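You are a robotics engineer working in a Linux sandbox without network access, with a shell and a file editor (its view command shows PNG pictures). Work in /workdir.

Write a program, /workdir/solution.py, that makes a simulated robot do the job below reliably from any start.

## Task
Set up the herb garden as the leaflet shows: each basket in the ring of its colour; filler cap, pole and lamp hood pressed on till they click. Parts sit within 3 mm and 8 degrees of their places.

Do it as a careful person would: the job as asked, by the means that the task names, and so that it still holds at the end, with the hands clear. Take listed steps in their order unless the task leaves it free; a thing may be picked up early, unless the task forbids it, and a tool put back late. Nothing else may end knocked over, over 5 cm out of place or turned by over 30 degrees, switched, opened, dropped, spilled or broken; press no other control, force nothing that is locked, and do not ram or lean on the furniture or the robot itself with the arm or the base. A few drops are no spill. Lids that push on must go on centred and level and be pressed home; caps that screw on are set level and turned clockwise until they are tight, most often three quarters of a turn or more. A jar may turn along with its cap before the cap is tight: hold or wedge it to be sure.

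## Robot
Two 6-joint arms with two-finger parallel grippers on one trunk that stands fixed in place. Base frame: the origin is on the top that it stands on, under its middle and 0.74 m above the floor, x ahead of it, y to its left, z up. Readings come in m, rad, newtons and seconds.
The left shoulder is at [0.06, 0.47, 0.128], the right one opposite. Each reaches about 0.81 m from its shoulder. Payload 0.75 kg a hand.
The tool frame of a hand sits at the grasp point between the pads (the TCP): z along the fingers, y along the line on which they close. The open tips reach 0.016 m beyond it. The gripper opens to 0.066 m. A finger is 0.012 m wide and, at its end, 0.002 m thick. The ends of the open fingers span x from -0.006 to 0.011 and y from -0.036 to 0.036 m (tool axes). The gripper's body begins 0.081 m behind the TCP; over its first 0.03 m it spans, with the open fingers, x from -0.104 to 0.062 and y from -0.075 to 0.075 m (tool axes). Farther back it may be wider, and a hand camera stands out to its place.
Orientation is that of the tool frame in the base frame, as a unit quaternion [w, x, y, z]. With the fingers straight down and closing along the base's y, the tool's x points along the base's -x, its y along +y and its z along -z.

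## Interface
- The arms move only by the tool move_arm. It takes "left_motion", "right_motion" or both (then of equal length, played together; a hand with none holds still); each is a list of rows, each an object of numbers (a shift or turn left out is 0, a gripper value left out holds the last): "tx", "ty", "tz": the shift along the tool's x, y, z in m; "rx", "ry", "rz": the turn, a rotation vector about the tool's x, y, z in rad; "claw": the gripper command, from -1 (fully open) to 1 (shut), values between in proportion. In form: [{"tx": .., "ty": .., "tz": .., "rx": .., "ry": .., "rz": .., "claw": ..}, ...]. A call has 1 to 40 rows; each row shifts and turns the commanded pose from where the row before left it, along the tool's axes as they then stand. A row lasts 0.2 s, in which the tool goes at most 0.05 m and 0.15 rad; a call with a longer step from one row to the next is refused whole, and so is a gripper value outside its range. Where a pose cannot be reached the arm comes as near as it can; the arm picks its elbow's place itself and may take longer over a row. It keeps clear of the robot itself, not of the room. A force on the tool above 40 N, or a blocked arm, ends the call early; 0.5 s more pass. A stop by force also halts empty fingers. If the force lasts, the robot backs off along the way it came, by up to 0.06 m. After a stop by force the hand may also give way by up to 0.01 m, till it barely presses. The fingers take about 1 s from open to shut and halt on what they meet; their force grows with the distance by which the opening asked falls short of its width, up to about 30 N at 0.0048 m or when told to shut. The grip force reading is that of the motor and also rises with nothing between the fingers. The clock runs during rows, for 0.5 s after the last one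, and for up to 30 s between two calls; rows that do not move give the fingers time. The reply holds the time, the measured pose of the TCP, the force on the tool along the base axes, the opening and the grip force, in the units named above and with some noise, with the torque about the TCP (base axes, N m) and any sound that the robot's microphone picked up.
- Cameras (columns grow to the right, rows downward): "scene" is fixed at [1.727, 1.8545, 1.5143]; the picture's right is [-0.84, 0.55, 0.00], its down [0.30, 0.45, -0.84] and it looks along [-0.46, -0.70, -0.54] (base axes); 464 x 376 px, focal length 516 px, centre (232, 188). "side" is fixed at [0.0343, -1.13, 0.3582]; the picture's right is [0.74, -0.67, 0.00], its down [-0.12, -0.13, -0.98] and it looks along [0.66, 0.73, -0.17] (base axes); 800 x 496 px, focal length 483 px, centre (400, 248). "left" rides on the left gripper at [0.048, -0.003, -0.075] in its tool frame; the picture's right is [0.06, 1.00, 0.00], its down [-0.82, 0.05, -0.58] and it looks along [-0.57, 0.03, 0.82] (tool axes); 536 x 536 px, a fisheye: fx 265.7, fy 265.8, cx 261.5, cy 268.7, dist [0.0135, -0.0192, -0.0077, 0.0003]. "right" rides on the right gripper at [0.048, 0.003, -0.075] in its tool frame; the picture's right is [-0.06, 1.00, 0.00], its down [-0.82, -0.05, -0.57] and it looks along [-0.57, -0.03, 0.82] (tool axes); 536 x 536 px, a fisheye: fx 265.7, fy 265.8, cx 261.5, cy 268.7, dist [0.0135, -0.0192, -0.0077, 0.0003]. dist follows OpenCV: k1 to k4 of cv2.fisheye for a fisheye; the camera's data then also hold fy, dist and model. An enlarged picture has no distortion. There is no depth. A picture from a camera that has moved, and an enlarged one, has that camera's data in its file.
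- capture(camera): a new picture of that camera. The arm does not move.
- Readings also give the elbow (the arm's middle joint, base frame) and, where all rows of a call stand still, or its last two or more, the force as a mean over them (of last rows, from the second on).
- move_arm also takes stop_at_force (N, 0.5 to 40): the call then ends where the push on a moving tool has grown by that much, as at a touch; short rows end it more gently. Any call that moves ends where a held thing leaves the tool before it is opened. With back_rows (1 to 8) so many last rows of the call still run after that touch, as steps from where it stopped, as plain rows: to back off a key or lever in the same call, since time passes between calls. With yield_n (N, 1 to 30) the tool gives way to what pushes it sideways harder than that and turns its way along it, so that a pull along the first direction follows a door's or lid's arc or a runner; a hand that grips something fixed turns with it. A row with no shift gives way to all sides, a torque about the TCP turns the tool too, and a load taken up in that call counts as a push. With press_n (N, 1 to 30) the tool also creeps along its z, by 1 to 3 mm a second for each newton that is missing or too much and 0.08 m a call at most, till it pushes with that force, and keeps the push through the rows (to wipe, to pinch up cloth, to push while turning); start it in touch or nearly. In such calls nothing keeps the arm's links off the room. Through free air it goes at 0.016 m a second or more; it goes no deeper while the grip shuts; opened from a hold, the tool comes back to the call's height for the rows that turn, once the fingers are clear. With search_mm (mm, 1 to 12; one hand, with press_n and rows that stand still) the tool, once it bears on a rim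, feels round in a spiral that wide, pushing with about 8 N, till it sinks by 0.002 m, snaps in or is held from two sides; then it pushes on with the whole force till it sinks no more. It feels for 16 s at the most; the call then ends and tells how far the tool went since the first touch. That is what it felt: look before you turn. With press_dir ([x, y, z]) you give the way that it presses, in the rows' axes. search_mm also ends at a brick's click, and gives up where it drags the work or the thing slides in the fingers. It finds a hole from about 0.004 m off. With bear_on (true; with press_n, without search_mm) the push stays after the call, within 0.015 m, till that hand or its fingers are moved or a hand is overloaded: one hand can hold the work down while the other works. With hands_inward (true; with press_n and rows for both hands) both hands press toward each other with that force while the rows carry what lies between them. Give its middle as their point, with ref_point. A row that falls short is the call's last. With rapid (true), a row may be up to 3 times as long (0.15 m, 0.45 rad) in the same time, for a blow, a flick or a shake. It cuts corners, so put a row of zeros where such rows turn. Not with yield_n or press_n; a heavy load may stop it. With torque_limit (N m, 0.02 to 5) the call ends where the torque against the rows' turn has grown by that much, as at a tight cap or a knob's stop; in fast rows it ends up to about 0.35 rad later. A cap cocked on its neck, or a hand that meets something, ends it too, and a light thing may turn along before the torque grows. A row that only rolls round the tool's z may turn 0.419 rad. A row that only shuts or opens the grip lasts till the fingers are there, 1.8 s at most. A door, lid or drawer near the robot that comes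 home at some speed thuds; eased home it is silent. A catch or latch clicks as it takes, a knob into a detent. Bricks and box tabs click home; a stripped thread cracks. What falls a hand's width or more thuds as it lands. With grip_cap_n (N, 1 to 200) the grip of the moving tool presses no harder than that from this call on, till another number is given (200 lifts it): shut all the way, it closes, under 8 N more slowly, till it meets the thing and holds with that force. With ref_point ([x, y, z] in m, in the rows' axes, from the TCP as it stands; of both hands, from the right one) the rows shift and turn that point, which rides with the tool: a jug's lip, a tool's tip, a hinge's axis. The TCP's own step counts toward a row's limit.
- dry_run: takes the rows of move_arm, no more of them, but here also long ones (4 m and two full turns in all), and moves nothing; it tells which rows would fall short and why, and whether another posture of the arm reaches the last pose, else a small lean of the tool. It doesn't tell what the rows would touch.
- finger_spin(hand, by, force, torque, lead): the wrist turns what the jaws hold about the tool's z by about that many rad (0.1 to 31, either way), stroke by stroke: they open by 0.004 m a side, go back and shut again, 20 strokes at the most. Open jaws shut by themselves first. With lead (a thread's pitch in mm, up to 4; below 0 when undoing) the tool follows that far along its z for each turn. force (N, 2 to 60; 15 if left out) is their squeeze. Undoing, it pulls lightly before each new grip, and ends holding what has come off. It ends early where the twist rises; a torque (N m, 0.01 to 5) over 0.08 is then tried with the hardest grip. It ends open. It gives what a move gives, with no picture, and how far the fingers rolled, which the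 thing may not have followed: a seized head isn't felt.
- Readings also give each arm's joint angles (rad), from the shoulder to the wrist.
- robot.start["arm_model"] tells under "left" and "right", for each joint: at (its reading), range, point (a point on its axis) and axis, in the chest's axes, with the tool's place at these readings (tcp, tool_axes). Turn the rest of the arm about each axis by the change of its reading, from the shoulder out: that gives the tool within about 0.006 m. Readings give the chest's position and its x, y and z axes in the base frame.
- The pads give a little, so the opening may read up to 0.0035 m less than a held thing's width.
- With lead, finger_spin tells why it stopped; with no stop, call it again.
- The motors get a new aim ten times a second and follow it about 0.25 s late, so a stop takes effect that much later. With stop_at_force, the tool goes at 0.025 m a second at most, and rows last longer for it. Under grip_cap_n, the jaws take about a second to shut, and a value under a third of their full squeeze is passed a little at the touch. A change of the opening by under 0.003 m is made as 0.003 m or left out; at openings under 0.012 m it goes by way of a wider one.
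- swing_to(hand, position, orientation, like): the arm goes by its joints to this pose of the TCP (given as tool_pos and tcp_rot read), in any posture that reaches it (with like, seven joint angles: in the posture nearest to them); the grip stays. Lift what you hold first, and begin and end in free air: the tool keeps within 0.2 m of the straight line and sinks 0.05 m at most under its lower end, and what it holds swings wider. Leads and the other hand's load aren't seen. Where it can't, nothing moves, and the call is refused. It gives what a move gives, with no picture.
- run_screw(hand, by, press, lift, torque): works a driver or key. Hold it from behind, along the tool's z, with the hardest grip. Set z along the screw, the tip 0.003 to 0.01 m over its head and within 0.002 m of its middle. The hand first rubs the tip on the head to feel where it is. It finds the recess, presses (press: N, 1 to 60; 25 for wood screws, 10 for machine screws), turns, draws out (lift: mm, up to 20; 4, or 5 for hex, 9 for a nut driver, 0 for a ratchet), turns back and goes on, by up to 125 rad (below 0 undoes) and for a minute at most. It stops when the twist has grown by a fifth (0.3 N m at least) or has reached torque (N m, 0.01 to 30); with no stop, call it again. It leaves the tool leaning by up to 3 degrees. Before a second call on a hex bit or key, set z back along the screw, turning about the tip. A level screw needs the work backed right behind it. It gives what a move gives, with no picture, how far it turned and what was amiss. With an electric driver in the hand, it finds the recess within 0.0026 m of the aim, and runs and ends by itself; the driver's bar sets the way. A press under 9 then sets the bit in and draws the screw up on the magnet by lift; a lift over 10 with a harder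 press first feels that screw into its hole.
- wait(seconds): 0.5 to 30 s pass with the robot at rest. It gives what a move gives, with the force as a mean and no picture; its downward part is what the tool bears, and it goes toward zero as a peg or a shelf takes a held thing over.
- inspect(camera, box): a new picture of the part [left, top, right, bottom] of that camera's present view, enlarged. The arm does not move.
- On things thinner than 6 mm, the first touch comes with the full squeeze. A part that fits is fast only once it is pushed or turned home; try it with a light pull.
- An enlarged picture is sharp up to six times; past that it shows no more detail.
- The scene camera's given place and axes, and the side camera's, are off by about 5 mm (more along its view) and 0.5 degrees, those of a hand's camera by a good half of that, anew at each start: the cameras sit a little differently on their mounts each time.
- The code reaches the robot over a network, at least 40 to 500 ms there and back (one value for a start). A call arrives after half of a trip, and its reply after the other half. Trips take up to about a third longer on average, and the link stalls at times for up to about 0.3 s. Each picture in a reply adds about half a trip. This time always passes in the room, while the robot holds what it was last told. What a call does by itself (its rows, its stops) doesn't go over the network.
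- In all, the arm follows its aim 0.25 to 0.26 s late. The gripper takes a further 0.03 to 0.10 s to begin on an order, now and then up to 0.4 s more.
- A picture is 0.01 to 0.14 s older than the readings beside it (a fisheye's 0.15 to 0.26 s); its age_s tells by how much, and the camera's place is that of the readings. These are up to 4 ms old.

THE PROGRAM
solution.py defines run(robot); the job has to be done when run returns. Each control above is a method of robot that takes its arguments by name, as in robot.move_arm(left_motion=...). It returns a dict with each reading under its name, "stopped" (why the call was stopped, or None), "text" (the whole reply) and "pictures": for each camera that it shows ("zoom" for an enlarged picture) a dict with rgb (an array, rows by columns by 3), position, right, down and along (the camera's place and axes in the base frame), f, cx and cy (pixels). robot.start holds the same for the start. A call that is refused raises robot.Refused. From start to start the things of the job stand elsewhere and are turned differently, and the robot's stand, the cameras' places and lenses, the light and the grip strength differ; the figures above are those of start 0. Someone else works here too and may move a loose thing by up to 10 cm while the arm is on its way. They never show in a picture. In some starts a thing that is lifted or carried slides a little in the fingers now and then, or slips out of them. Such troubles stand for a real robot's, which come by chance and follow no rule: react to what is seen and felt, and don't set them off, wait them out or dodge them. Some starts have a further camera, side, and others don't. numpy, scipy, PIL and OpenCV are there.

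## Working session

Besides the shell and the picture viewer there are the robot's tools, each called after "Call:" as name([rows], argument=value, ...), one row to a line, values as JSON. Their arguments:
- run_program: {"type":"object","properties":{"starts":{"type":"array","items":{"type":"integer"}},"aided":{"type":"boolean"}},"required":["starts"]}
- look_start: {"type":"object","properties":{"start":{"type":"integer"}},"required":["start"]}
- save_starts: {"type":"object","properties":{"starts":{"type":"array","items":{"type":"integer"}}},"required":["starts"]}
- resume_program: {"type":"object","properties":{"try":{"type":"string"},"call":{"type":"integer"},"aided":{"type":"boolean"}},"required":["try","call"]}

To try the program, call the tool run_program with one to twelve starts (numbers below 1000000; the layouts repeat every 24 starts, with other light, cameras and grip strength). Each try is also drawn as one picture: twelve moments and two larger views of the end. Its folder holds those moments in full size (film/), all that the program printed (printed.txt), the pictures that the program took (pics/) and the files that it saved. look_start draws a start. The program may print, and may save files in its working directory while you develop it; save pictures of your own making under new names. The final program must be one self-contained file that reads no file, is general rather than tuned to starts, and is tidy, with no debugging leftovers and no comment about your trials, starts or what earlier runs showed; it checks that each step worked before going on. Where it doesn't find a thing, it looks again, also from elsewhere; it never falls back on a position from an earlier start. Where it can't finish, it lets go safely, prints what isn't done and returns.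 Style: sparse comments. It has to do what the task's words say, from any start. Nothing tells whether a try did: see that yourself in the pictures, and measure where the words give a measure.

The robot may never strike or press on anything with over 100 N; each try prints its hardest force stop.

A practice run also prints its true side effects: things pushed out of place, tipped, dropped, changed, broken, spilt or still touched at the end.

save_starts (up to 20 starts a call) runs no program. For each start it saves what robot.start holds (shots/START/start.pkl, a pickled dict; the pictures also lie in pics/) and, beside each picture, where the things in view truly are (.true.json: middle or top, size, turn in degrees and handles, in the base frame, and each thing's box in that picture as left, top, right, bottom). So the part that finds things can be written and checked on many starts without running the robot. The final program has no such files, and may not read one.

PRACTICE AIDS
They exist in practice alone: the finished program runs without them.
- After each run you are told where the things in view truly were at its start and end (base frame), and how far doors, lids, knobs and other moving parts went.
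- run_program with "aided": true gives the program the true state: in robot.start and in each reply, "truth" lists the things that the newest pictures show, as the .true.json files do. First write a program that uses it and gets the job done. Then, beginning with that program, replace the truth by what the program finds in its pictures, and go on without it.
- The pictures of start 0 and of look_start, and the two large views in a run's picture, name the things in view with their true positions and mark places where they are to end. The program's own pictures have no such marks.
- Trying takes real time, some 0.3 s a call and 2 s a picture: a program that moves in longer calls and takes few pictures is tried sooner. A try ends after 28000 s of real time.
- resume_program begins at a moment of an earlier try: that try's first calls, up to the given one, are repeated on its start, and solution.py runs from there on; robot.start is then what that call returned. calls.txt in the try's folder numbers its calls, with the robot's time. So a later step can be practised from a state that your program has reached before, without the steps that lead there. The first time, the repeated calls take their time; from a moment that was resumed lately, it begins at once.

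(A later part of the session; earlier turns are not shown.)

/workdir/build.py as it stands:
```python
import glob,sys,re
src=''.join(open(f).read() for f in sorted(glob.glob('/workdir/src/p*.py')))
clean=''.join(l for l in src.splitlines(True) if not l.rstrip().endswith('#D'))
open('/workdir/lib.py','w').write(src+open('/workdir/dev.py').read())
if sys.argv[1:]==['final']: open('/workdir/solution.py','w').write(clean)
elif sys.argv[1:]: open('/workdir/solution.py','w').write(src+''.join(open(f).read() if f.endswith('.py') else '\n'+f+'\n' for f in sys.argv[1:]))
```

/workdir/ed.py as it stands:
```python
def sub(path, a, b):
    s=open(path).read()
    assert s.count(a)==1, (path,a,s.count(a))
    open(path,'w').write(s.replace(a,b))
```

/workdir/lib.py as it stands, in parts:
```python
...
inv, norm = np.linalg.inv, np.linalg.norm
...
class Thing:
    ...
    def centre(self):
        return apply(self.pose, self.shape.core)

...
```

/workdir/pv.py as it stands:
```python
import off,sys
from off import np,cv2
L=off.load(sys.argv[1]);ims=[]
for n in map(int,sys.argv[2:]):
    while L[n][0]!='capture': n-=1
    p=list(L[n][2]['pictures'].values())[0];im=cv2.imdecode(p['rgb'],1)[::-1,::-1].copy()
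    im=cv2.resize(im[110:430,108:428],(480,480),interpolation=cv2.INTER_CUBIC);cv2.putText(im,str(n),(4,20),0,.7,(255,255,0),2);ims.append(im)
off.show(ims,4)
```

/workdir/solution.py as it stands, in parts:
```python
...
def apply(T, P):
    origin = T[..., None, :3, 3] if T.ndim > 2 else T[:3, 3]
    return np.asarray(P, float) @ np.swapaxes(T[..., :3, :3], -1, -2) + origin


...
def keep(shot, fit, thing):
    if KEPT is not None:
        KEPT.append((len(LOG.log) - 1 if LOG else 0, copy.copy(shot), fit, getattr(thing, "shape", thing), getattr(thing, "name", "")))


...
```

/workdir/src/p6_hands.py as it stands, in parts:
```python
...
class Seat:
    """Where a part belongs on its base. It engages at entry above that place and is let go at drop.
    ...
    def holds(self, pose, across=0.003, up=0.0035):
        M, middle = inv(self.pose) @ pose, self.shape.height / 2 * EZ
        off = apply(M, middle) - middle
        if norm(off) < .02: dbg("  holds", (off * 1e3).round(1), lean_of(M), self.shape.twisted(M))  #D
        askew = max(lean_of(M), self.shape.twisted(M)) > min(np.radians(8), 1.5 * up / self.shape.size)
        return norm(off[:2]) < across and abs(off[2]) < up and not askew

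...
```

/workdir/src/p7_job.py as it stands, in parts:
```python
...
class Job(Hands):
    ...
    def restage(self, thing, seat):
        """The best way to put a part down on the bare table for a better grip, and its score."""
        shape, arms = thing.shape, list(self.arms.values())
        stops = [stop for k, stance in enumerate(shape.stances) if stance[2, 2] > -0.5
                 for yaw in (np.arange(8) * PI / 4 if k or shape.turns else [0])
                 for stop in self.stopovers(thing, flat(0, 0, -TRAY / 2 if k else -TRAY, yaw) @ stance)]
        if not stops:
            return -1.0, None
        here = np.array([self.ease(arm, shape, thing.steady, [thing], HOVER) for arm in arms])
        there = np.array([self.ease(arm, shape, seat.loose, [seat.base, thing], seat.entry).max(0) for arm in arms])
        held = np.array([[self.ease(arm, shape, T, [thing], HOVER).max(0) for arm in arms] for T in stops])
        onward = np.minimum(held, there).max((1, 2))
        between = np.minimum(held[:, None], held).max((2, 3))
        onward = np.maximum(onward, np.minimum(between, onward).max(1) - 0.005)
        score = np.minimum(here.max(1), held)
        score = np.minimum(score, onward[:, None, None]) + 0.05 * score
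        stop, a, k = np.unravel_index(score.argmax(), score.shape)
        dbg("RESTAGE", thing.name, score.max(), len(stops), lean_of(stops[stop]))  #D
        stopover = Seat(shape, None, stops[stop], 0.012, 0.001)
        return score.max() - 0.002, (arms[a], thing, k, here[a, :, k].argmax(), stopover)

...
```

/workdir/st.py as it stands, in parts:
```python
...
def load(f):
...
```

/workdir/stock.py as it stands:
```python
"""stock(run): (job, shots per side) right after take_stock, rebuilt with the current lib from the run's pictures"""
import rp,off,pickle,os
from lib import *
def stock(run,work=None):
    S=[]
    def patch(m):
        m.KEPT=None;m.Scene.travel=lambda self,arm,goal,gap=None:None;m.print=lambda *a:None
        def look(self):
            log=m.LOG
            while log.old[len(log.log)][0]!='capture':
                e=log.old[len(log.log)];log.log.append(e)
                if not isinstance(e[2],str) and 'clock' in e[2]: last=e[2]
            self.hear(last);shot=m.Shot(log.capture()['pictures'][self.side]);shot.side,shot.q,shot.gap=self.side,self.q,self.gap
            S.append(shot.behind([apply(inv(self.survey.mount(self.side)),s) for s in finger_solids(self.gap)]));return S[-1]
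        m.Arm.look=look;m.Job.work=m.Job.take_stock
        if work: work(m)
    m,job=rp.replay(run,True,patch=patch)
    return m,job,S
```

Call:
resume_program(try="022_start66", call=1044, aided=true)

```text
start 66: the program ran to its end; ended at 1600 s after 121 calls; force stops 0; side effects: none; picture: runs/024_start66/film.png
truly, at the start (base frame, m): herb garden tank middle [0.521, 0.128, 0.038], turned -177.0 degrees; water pump middle [0.533, 0.434, 0.025], turned 94.0 degrees; grow deck middle [0.405, -0.225, 0.018], turned 90.0 degrees; green seed basket middle [0.61, -0.225, 0.026], turned 90.0 degrees; peat cone middle [0.61, -0.283, 0.029], turned 90.0 degrees; sprouting dome middle [0.65, 0.307, 0.021], turned 169.0 degrees; yellow seed basket middle [0.535, -0.283, 0.026], turned 90.0 degrees; peat cone middle [0.61, -0.167, 0.029], turned 90.0 degrees; sprouting dome middle [0.614, 0.37, 0.021], turned 94.0 degrees; red seed basket middle [0.61, -0.341, 0.026], turned 90.0 degrees; peat cone middle [0.496, -0.346, 0.029], turned 65.0 degrees; sprouting dome middle [0.608, 0.445, 0.021], turned 94.0 degrees; purple seed basket middle [0.61, -0.109, 0.026], turned 90.0 degrees; peat cone middle [0.493, -0.219, 0.029], turned -97.0 degrees; sprouting dome middle [0.544, 0.29, 0.021], turned 94.0 degrees; blue seed basket middle [0.535, -0.167, 0.026], turned 90.0 degrees
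truly, at the end (base frame, m): herb garden tank middle [0.438, 0.147, 0.038], turned -2.0 degrees; water pump middle [0.438, 0.133, 0.025], turned -2.0 degrees; grow deck middle [0.438, 0.133, 0.081], turned -2.0 degrees; green seed basket middle [0.347, 0.108, 0.067], turned 100.0 degrees; peat cone middle [0.483, 0.16, 0.073], turned 116.0 degrees; sprouting dome middle [0.395, 0.163, 0.096], turned 124.0 degrees; yellow seed basket middle [0.437, 0.104, 0.067], turned 133.0 degrees; peat cone middle [0.347, 0.108, 0.073], turned 115.0 degrees; sprouting dome middle [0.347, 0.108, 0.096], turned 10.0 degrees; red seed basket middle [0.527, 0.101, 0.067], turned 75.0 degrees; peat cone middle [0.394, 0.164, 0.073], turned 108.0 degrees; sprouting dome middle [0.527, 0.101, 0.096], turned 48.0 degrees; purple seed basket middle [0.394, 0.164, 0.067], turned 172.0 degrees; peat cone middle [0.436, 0.105, 0.073], turned -91.0 degrees; sprouting dome middle [0.484, 0.159, 0.096], turned 76.0 degrees; blue seed basket middle [0.484, 0.16, 0.067], turned 19.0 degrees
resumes 022_start66 1044 0.0003000000000000595
Trying again: the pump has slipped.
Trying again: the blue basket has slipped.
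Trying again: the red basket has slipped.
Trying again: the blue basket is not where it was.
Trying again: the filler cap has slipped.
Trying again: the pole has slipped.
The herb garden is set up; filler cap, pole and lamp hood have clicked.
cpu 113 calls 1166
```

```bash
cd /workdir && grep -A900 SWAPPED runs/023_start64/dbg.txt | awk '$1>1225' | grep "carry\|SETBACK\|BLOCKED\|at place\|RESTAGE\|CANDID\|holds\|PRESSED\|gap\|fit pole\|fit socket\|at grasp" | cut -c1-140 | tail -42; export OMP_NUM_THREADS=1; python3 pv.py 023_start64 996 1102 1350 1365 1372 1380 1390 1429
```

```text
1297 RESTAGE pole 0.00427 116 1.57
1297 carry left pole [0.5191 0.5501 0.0358] 1.71 grip 14 to [0.652 0.691 0.007]
1301   fit pole 0.964 0.927 [ 0.6  0.3  0.5 -0.4 -0.1 -0.4]
1304   fit pole 1 0.846 [ 0.1  0.2  0.  -0.8 -0.1 -1.3]
1304   at grasp [ 1.1 -0.4  4.3 -0.3  5.1  4. ] -4.43
1306   gap 0.0211 0.022
1309   fit pole 1 0.701 [0.1 1.9 1.1 5.9 1.3 2. ]
1313   fit pole 1 0.701 [0.1 1.6 1.1 2.7 1.2 3.3]
1316   fit pole 0.95 0.701 [0.1 1.8 1.1 5.1 1.3 3.7]
1321   at place [ 0.2  3.1 -0.8  4.9  3.2 -0.5]
1322   at place [ 0.2  3.  -0.7  4.8  3.1 -0.4]
1324   fit pole 0.912 0.703 [0.1 2.4 1.1 9.6 1.6 4.4]
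1324   holds [ 0.5  2.8 -0.7] 0.00986 0.000301
1326 carry left pole [0.652 0.691 0.007] 1.57 grip 20 to [0.4373 0.2117 0.0443]
1331   fit pole 0.993 1 [-0.6  1.7 -0.2  1.2  0.9 -0. ]
1334   fit pole 0.948 1 [ 0.6 -0.4  0.2 -1.9 -3.3  0.6]
1334   at grasp [-2.8  0.4 -1.4 -2.3 -9.1  4.2] 2.87
1339   gap 0.0211 0.022
1342   fit pole 0.918 0.803 [ 0.8  1.  -0.1 10.1 -8.1  1.4]
1346   fit socket 0.633 0.469 [ -0.8   0.2   0.1  -0.1  -0.1 -14.1]
1346   fit pole 0.936 0.803 [ 0.7  0.9  0.1  8.6 -7.5  0.7]
1349   fit socket 0.893 0.438 [-0.  -0.1  0.1 -0.   0.  29.6]
1349   fit pole 0.955 0.803 [ 0.7  0.8  0.1  8.2 -7.4  2.2]
1358   at place [ 1.5  0.3  2.4  6.7 12.9  0.9]
1358   at place [ 1.5  0.3  2.4  6.7 12.9  0.9]
1360   fit pole 0.936 0.803 [-1.2  1.5  0.1 14.6  7.8  0.4]
1360   holds [ 1.9 -0.2  2.3] 0.03 0.00198
1364   fit pole 0.906 1 [ -0.1   0.    0.7  -0.4  -7.5 -13.2]
1372 PRESSED pole True [-0.1867 -1.4734 -0.7509]
1375 carry left lamp hood [0.3407 0.433  0.0058] 0.0108 grip 6 to [0.439 0.212 0.181]
1383   at grasp [ 1.  -0.5 -0.2 -2.1  2.8 -0.5] 0.0538
1388   gap 0.0132 0.012
1397   fit pole 0.886 0.307 [  0.1  -0.1  -0.1  -0.3   1.5 -25.3]
1400   fit pole 0 0 [-0. -0.  0. -0. -0.  0.]
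1404   at place [ 0.3 -0.6  1.3  4.2 -7.7  4.6]
1404   at place [ 0.3 -0.6  1.3  4.2 -7.7  4.6]
1406   holds [ 0.2 -0.7  1.8] 0.0161 0.00551
1420 PRESSED lamp hood True [ 0.1243 -0.1367 -0.5958]
1427   holds [-0.2  0.2 -0.3] 0.00361 0
1427   fit pole 0.92 0.547 [-0.1  0.3  0.   0.5  1.1 -2.6]
1427   holds [-0.   0.3  0. ] 0.00122 0.00259
1427   holds [-0.6 -0.  -0.4] 0.00705 0.000239
```

View /tmp/m.png

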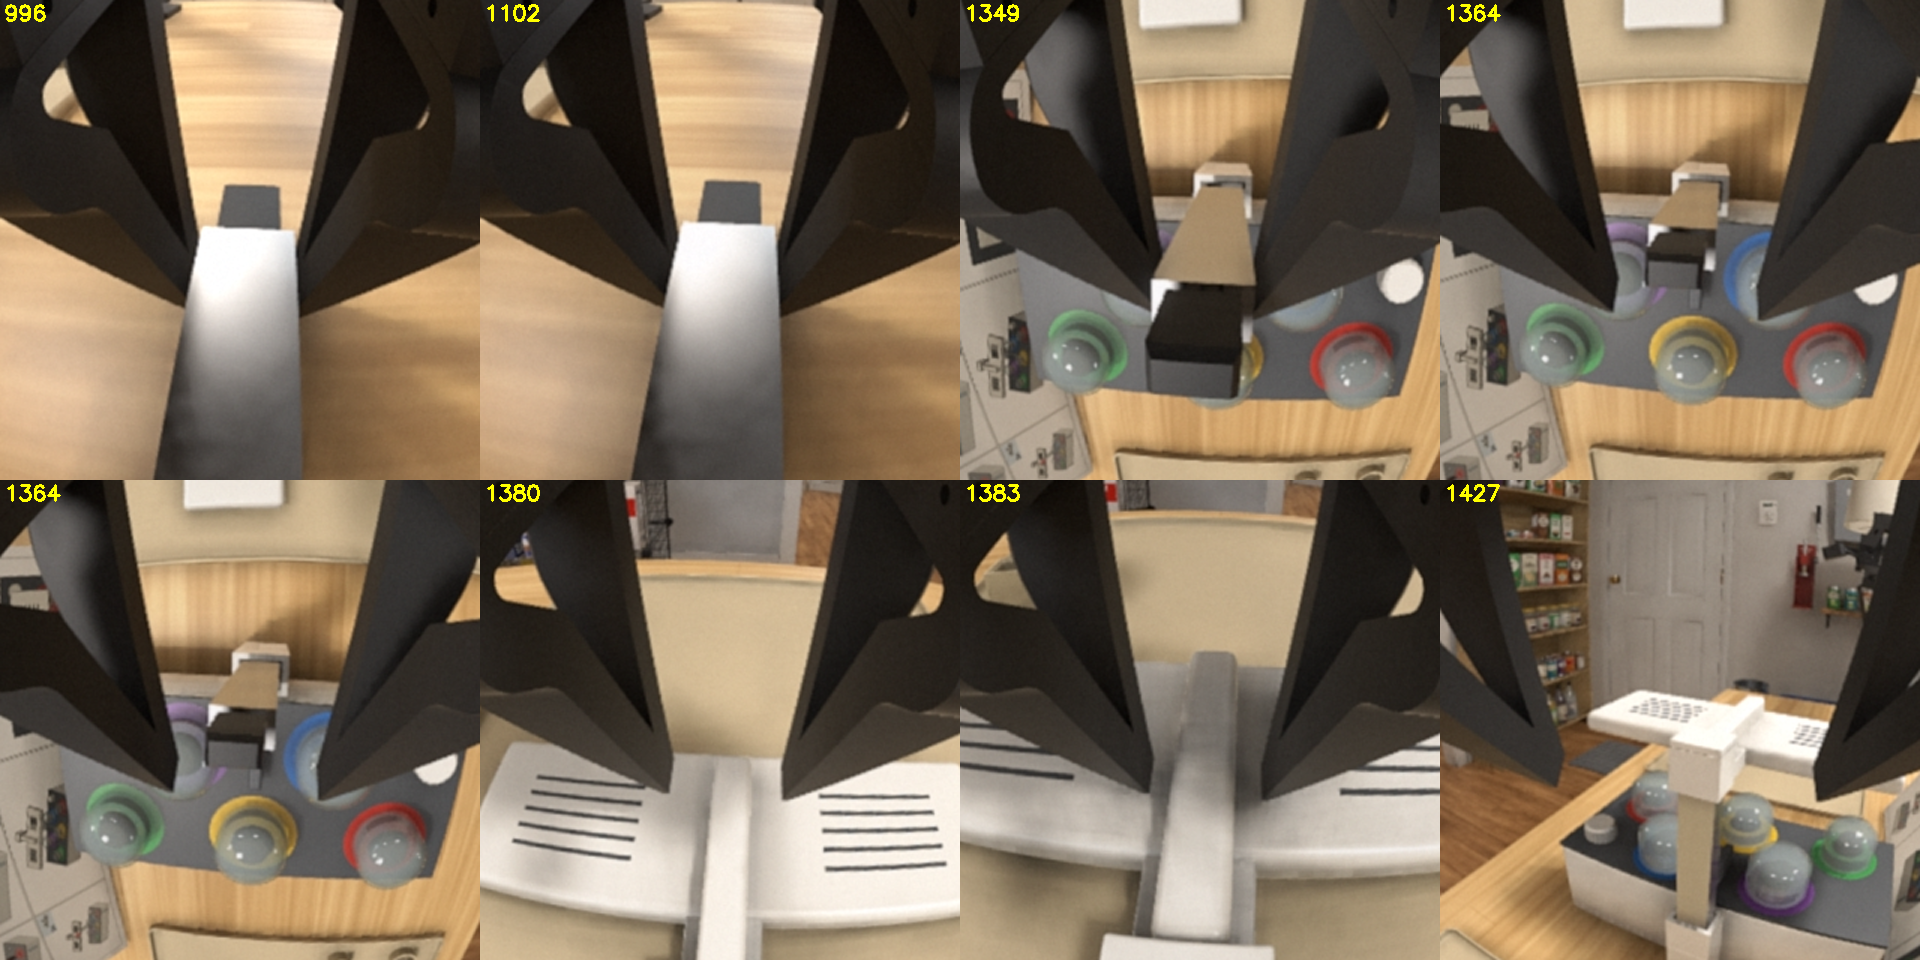

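```bash
cd /workdir && export OMP_NUM_THREADS=1 && python3 - <<'E'
from ed import sub
sub('src/p6_hands.py','''        off = apply(M, middle) - middle
''','''        off = apply(pose, middle) - apply(self.pose, middle)
''')
sub('src/p7_job.py','Seat(shape, None, stops[stop], 0.012, 0.001)','Seat(shape, None, stops[stop], 0.018, 0.001)')
E
python3 build.py && python3 rs.py 022_start64:944 022_start66:1044 022_start61:1050 && cp solution.py old/025.py
```

```text
(no output)
```

Call:
resume_program(try="022_start61", call=1050, aided=true)

```text
start 61: the program ran to its end; ended at 1908 s after 319 calls; force stops 0; side effects: none; picture: runs/025_start61/film.png
truly, at the start (base frame, m): herb garden tank middle [0.519, 0.099, 0.038], turned 145.0 degrees; water pump middle [0.56, 0.473, 0.025], turned 66.0 degrees; grow deck middle [0.411, -0.225, 0.018], turned 90.0 degrees; green seed basket middle [0.616, -0.225, 0.026], turned 90.0 degrees; peat cone middle [0.616, -0.283, 0.029], turned 90.0 degrees; sprouting dome middle [0.606, 0.305, 0.021], turned 19.0 degrees; yellow seed basket middle [0.541, -0.283, 0.026], turned 90.0 degrees; peat cone middle [0.616, -0.167, 0.029], turned 90.0 degrees; sprouting dome middle [0.575, 0.37, 0.021], turned 96.0 degrees; red seed basket middle [0.616, -0.341, 0.026], turned 90.0 degrees; peat cone middle [0.541, -0.341, 0.029], turned 90.0 degrees; sprouting dome middle [0.618, 0.448, 0.021], turned 82.0 degrees; purple seed basket middle [0.616, -0.109, 0.026], turned 90.0 degrees; peat cone middle [0.506, -0.234, 0.029], turned 36.0 degrees; sprouting dome middle [0.524, 0.309, 0.021], turned 82.0 degrees; blue seed basket middle [0.541, -0.167, 0.026], turned 90.0 degrees
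truly, at the end (base frame, m): herb garden tank middle [0.437, 0.152, 0.038], turned -1.0 degrees; water pump middle [0.437, 0.138, 0.025], turned 179.0 degrees; grow deck middle [0.438, 0.138, 0.081], turned -1.0 degrees; green seed basket middle [0.346, 0.11, 0.067], turned 129.0 degrees; peat cone middle [0.526, 0.107, 0.073], turned 120.0 degrees; sprouting dome middle [0.393, 0.17, 0.096], turned -5.0 degrees; yellow seed basket middle [0.438, 0.111, 0.067], turned -145.0 degrees; peat cone middle [0.483, 0.167, 0.073], turned 101.0 degrees; sprouting dome middle [0.483, 0.168, 0.096], turned 59.0 degrees; red seed basket middle [0.527, 0.108, 0.067], turned 65.0 degrees; peat cone middle [0.439, 0.11, 0.073], turned 118.0 degrees; sprouting dome middle [0.346, 0.111, 0.096], turned 40.0 degrees; purple seed basket middle [0.394, 0.169, 0.067], turned -171.0 degrees; peat cone middle [0.347, 0.109, 0.073], turned 73.0 degrees; sprouting dome middle [0.439, 0.111, 0.096], turned 50.0 degrees; blue seed basket middle [0.483, 0.167, 0.067], turned -50.0 degrees
resumes 022_start61 1050 0.0003464101615137453
Trying again: the tank is not where it was.
Trying again: the pump has slipped.
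Trying again: the blue basket has slipped.
Trying again: the red basket has slipped.
Trying again: the red basket is not where it was.
Trying again: the blue basket is not between the fingers.
Trying again: the blue basket lies badly in the fingers.
Trying again: the filler cap has slipped.
Trying again: the pole is not where it was.
Trying again: the left arm was stopped: stopped in row 5 (left hand): the held thing left the tool; the commanded pose is now the measured one.
Trying again: the left arm was stopped: stopped in row 5 (left hand): the held thing left the tool; the commanded pose is now the measured one.
The herb garden is set up; filler cap, pole and lamp hood have clicked.
cpu 219 calls 1370
```

```bash
cd /workdir && grep -A900 SWAPPED runs/025_start61/dbg.txt | grep "carry\|SETBACK\|BLOCKED\|at place\|RESTAGE\|CANDID\|CLOSER\|holds\|PRESSED\|gap\|fit pole\|at grasp\|SEEK" | cut -c1-130 | head -70
```

```text
1070 SEEK filler cap [0.62  0.509 0.   ] 7
1076 CLOSER 0.731 3
1076 CANDIDATE True [ 0.596   0.5324  0.0266  3.1016 -0.7261]
1080 CLOSER 0.608 3
1080 CANDIDATE True [ 0.5971  0.5406  0.0054  0.5026 -1.761 ]
1084 CLOSER 0.74 3
1084 CANDIDATE True [0.596  0.5324 0.0266 3.1039 0.8128]
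1099 SEEK filler cap [0.62  0.509 0.   ] 3
1105 CLOSER 0.856 3
1105 CANDIDATE False [ 0.5955  0.5317  0.0284  3.1295 -1.6085]
1105 RESTAGE filler cap 0.00304 102 1.57
1105 carry left filler cap [0.5955 0.5317 0.0284] 3.13 grip 27 to [0.4364 0.6264 0.014 ]
1110   fit pole 0.119 0.259 [  4.8   9.    0.    1.2  -1.1 220.7]
1113   at grasp [-0.7 -1.  -1.6 -8.8  3.7 -2.3] 1.52
1115   gap 0.0262 0.028
1133   at place [-0.8 -0.2 -1.7 -5.5  1.8 -4.3]
1133   at place [-0.8 -0.2 -1.7 -5.5  1.8 -4.3]
1135   holds [-0.4 -1.2 -1.8] 0.0159 0
1137 carry left filler cap [0.4364 0.6264 0.014 ] 1.57 grip 10 to [0.5429 0.1671 0.0706]
1146   at grasp [ 1.1 -0.4 -0.3 -1.2  1.  -5.5] 0.935
1147   gap 0.026 0.028
1164   at place [ 0.1  0.8  1.7  5.8  9.1 -2.8]
1164   at place [ 0.1  0.8  1.7  5.8  9.1 -2.8]
1166   holds [ 0.7 -0.4  1.8] 0.0301 0
1180 PRESSED filler cap True [ 2.2955 -2.7936  0.0848]
1183 carry left pole [0.5517 0.5252 0.0028] 0.00175 grip 0 to [0.4336 0.2118 0.0444]
1188   fit pole 0.452 1 [  1.8  14.2  -0.8  -5.3 -14.9   9.3]
1188 SETBACK the pole is not where it was
1200 SEEK pole [0.5517 0.5253 0.    ] 2
1212 CLOSER 0.825 3
1212 CANDIDATE False [0.5519 0.5245 0.0023 0.099  1.4342]
1212 carry left pole [0.5519 0.5245 0.0023] 0.099 grip 0 to [0.4336 0.2118 0.0444]
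1217   fit pole 0.931 1 [ 0.5 -0.2  0.1  0.6 -4.3 10.5]
1220   fit pole 0.906 1 [-0.2  1.   0.8  6.4  1.  -3. ]
1220   at grasp [ -1.1   1.3  -0.2  -1.5 -11.2  -7.6] 0.25
1222   gap 0.021 0.022
1225   fit pole 0.906 0.686 [ 0.8 -0.6  0.1 -3.4 -5.9 -0.9]
1229   fit pole 0.853 0.688 [ -1.2  -1.1  -0.3 -15.4  11.8   2.4]
1232   fit pole 0.958 0.688 [ -1.2  -2.4  -0.3 -27.9  12.2   4.2]
1240   at place [-0.9  0.5  3.6 -5.1 -1.5  2.3]
1241   at place [-0.7  0.3  2.8 -5.6 -2.3  2.1]
1243   fit pole 0.917 0.696 [ -0.7  -4.2  -0.4 -40.1   8.    3. ]
1243   holds [-0.7 -0.1  2.7] 0.019 0.00068
1247   fit pole 0.823 1 [-2.4 -0.3  0.  -0.5  3.7  0.9]
1254 PRESSED pole True [-2.5631  0.8012 -1.0391]
1257 carry left lamp hood [0.3583 0.4388 0.004 ] 0 grip 6 to [0.4371 0.2121 0.1812]
1265   at grasp [ 0.7  0.5  0.9 -1.1  1.5 -1.1] -0.967
1266   gap 0.0132 0.012
1271 SETBACK the left arm was stopped: stopped in row 5 (left hand): the held thing left the tool; the commanded pose is now the m
1287 SEEK lamp hood [0.4339 0.4301 0.    ] 2
1287 CANDIDATE False [0.3608 0.4408 0.0042 0.0038 1.4138]
1287 carry left lamp hood [0.3608 0.4408 0.0042] 0.00384 grip 6 to [0.4371 0.2121 0.1812]
1294   at grasp [ 0.4 -0.2  0.9 -1.2  0.7  5.1] -0.96
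1295   gap 0.0132 0.012
1300 SETBACK the left arm was stopped: stopped in row 5 (left hand): the held thing left the tool; the commanded pose is now the m
1316 SEEK lamp hood [0.4367 0.4281 0.    ] 2
1316 CANDIDATE False [0.3618 0.4395 0.0042 0.0033 1.3593]
1316 carry left lamp hood [0.3618 0.4395 0.0042] 0.00332 grip 5 to [0.4371 0.2121 0.1812]
1323   at grasp [ 0.8 -1.9 -0.2  4.6  0.3  4.5] 0.159
1326   gap 0.0132 0.012
1335   fit pole 0.833 0.27 [-1.1  0.1  0.4  1.9 -4.1 23.6]
1338   fit pole 0 0 [-0.  0. -0.  0. -0. -0.]
1347   at place [-0.9 -0.7  2.   6.5  3.  -1.1]
1347   at place [-0.9 -0.7  2.   6.5  3.  -1.1]
1349   holds [-1.  -0.7  2.5] 0.0133 0.00161
1360 PRESSED lamp hood True [-1.0231  0.034  -1.1587]
1367   holds [ 0.  -0.  -0.2] 0.00412 0
1367   fit pole 0.909 0.553 [-2.1 -0.4  0.   0.6  4.  40.6]
1367   holds [-1.8 -0.4  0. ] 0.00409 0.0406
1367   holds [-1.  -0.1 -0.6] 0.00454 0.0112
```

```bash
cd /workdir && export OMP_NUM_THREADS=1 && python3 build.py final && python3 - <<'E'
import ast,re,collections
s=open('solution.py').read();t=ast.parse(s)
print(len(s.splitlines()),'lines; longest',max(map(len,s.splitlines())))
print([w for w in ('dbg','keep(','#D','truth','open(','pickle','_tb','start 0','trial') if w in s])
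words=collections.Counter(re.findall(r'[A-Za-z_]\w*',s))
defs=[n.name for n in ast.walk(t) if isinstance(n,(ast.FunctionDef,ast.ClassDef))]+[x.id for n in t.body if isinstance(n,ast.Assign) for tt in n.targets for x in ast.walk(tt) if isinstance(x,ast.Name)]
print('unused',[d for d in defs if words[d]<2])
attrs={n.attr for n in ast.walk(t) if isinstance(n,ast.Attribute) and isinstance(n.ctx,ast.Store)}-{n.attr for n in ast.walk(t) if isinstance(n,ast.Attribute) and isinstance(n.ctx,ast.Load)}
print('attrs never read',attrs)
for f in ast.walk(t):
    if isinstance(f,ast.FunctionDef):
        st={n.id for n in ast.walk(f) if isinstance(n,ast.Name) and isinstance(n.ctx,ast.Store)}|{a.arg for a in f.args.args}
        ld={n.id for n in ast.walk(f) if isinstance(n,ast.Name) and isinstance(n.ctx,ast.Load)}
        u=st-ld-{'_','self'}
        if u: print(f.name,u)
print([l.strip() for l in s.splitlines() if '#' in l and '# ----' not in l])
exec(compile(s,'s','exec'),{})
E
grep -h -B3 "held thing left" runs/01[3-9]*/dbg.txt runs/02*/dbg.txt | grep -c SETBACK; for f in runs/01[3-9]*/dbg.txt runs/02[0-2]*/dbg.txt; do awk -v f=$f '/ carry /{n=$4" "$5} /SETBACK.*held thing left/{print f, n}' $f; done | cut -c6-60
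```

```text
1779 lines; longest 120
[]
unused ['run']
attrs never read set()
['PER_ARM = ([0.035, 0.02, 0.02, 0.07, 0.05, 0.05]  # joint offsets', '+ [0.0025] * 3 + [0.007] * 3  # camera mount', '+ [0.015] * 3  # bending', '+ [0.0015] * 3 + [0.003] * 2)  # footing', '# Turned over like this, these parts have much the same outline from above.']
14
013_start0/dbg.txt deck [
013_start4/dbg.txt pump [0.5376
014_start15/dbg.txt lamp hood
016_start25/dbg.txt deck [
016_start29/dbg.txt dome [0.6008
017_start37/dbg.txt deck [
017_start37/dbg.txt lamp hood
017_start37/dbg.txt lamp hood
017_start42/dbg.txt cone [
017_start42/dbg.txt dome [0.5432
020_start57/dbg.txt filler cap
021_start61/dbg.txt pump [0.558
```

```bash
cd /workdir && export OMP_NUM_THREADS=1 && cat > /tmp/t4.py <<'E'
import sys;sys.path.insert(0,'/workdir')
import stock,off,numpy as np
for run in sys.argv[1:]:
    m,job,S=stock.stock(run)
    tr=off.load(run)[0][2]['truth'];worst=0;miss=[]
    for t in tr:
        p=np.array(t.get('middle') or t.get('top'));d=min(np.linalg.norm(x.centre[:2]-p[:2]) for x in job.things if not x.lost)
        if 'tank' not in t['name']: worst=max(worst,d)
    print(run,'lost',[t.name for t in job.things if t.lost],'worst mm',round(worst*1e3,1),flush=True)
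E
(timeout 570 python3 /tmp/t4.py 022_start60 022_start63 022_start65 020_start52 020_start53 2>&1 | tail -6 & timeout 570 python3 /tmp/t4.py 020_start54 020_start55 020_start56 020_start57 020_start62 2>&1 | tail -6; wait)
```

```text
    p=np.array(t.get('middle') or t.get('top'));d=min(np.linalg.norm(x.centre[:2]-p[:2]) for x in job.things if not x.lost)
                                                  ~~~^^^^^^^^^^^^^^^^^^^^^^^^^^^^^^^^^^^^^^^^^^^^^^^^^^^^^^^^^^^^^^^^^^^^^^
  File "/tmp/t4.py", line 7, in <genexpr>
    p=np.array(t.get('middle') or t.get('top'));d=min(np.linalg.norm(x.centre[:2]-p[:2]) for x in job.things if not x.lost)
                                                                                  ~^^^^
IndexError: too many indices for array: array is 0-dimensional, but 1 were indexed
    p=np.array(t.get('middle') or t.get('top'));d=min(np.linalg.norm(x.centre[:2]-p[:2]) for x in job.things if not x.lost)
                                                  ~~~^^^^^^^^^^^^^^^^^^^^^^^^^^^^^^^^^^^^^^^^^^^^^^^^^^^^^^^^^^^^^^^^^^^^^^
  File "/tmp/t4.py", line 7, in <genexpr>
    p=np.array(t.get('middle') or t.get('top'));d=min(np.linalg.norm(x.centre[:2]-p[:2]) for x in job.things if not x.lost)
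                                                                                  ~^^^^
IndexError: too many indices for array: array is 0-dimensional, but 1 were indexed
```

```bash
cd /workdir && export OMP_NUM_THREADS=1 && python3 -c "
import off;print(off.load('022_start60')[0][2]['truth'][1])" && sed -i "s/t.get('middle') or t.get('top')/next(v for k,v in t.items() if k.startswith(('middle','top','pos','cent')))/" /tmp/t4.py && (timeout 560 python3 /tmp/t4.py 022_start60 022_start63 022_start65 020_start52 020_start53 2>&1 | tail -6 & timeout 560 python3 /tmp/t4.py 020_start54 020_start55 020_start56 020_start57 020_start62 2>&1 | tail -6; wait)
```

```text
{'name': 'water pump', 'centre': [0.522, 0.456, 0.025], 'size': [0.044, 0.032, 0.042], 'yaw': 93.0, 'tilt': 0, 'foot_top_z': [0.004, 0.046]}
022_start60 lost [] worst mm 1.7
022_start63 lost [] worst mm 8.1
022_start65 lost [] worst mm 10.2
020_start52 lost [] worst mm 5.9
020_start53 lost [] worst mm 7.2
020_start54 lost [] worst mm 5.3
020_start55 lost [] worst mm 4.0
020_start56 lost [] worst mm 10.3
020_start57 lost [] worst mm 12.2
020_start62 lost [] worst mm 9.9
```

```bash
cd /workdir && cp solution.py old/026.py && md5sum solution.py
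```

```text
d55fc63ce568830d34c40102d549e73f  solution.py
```

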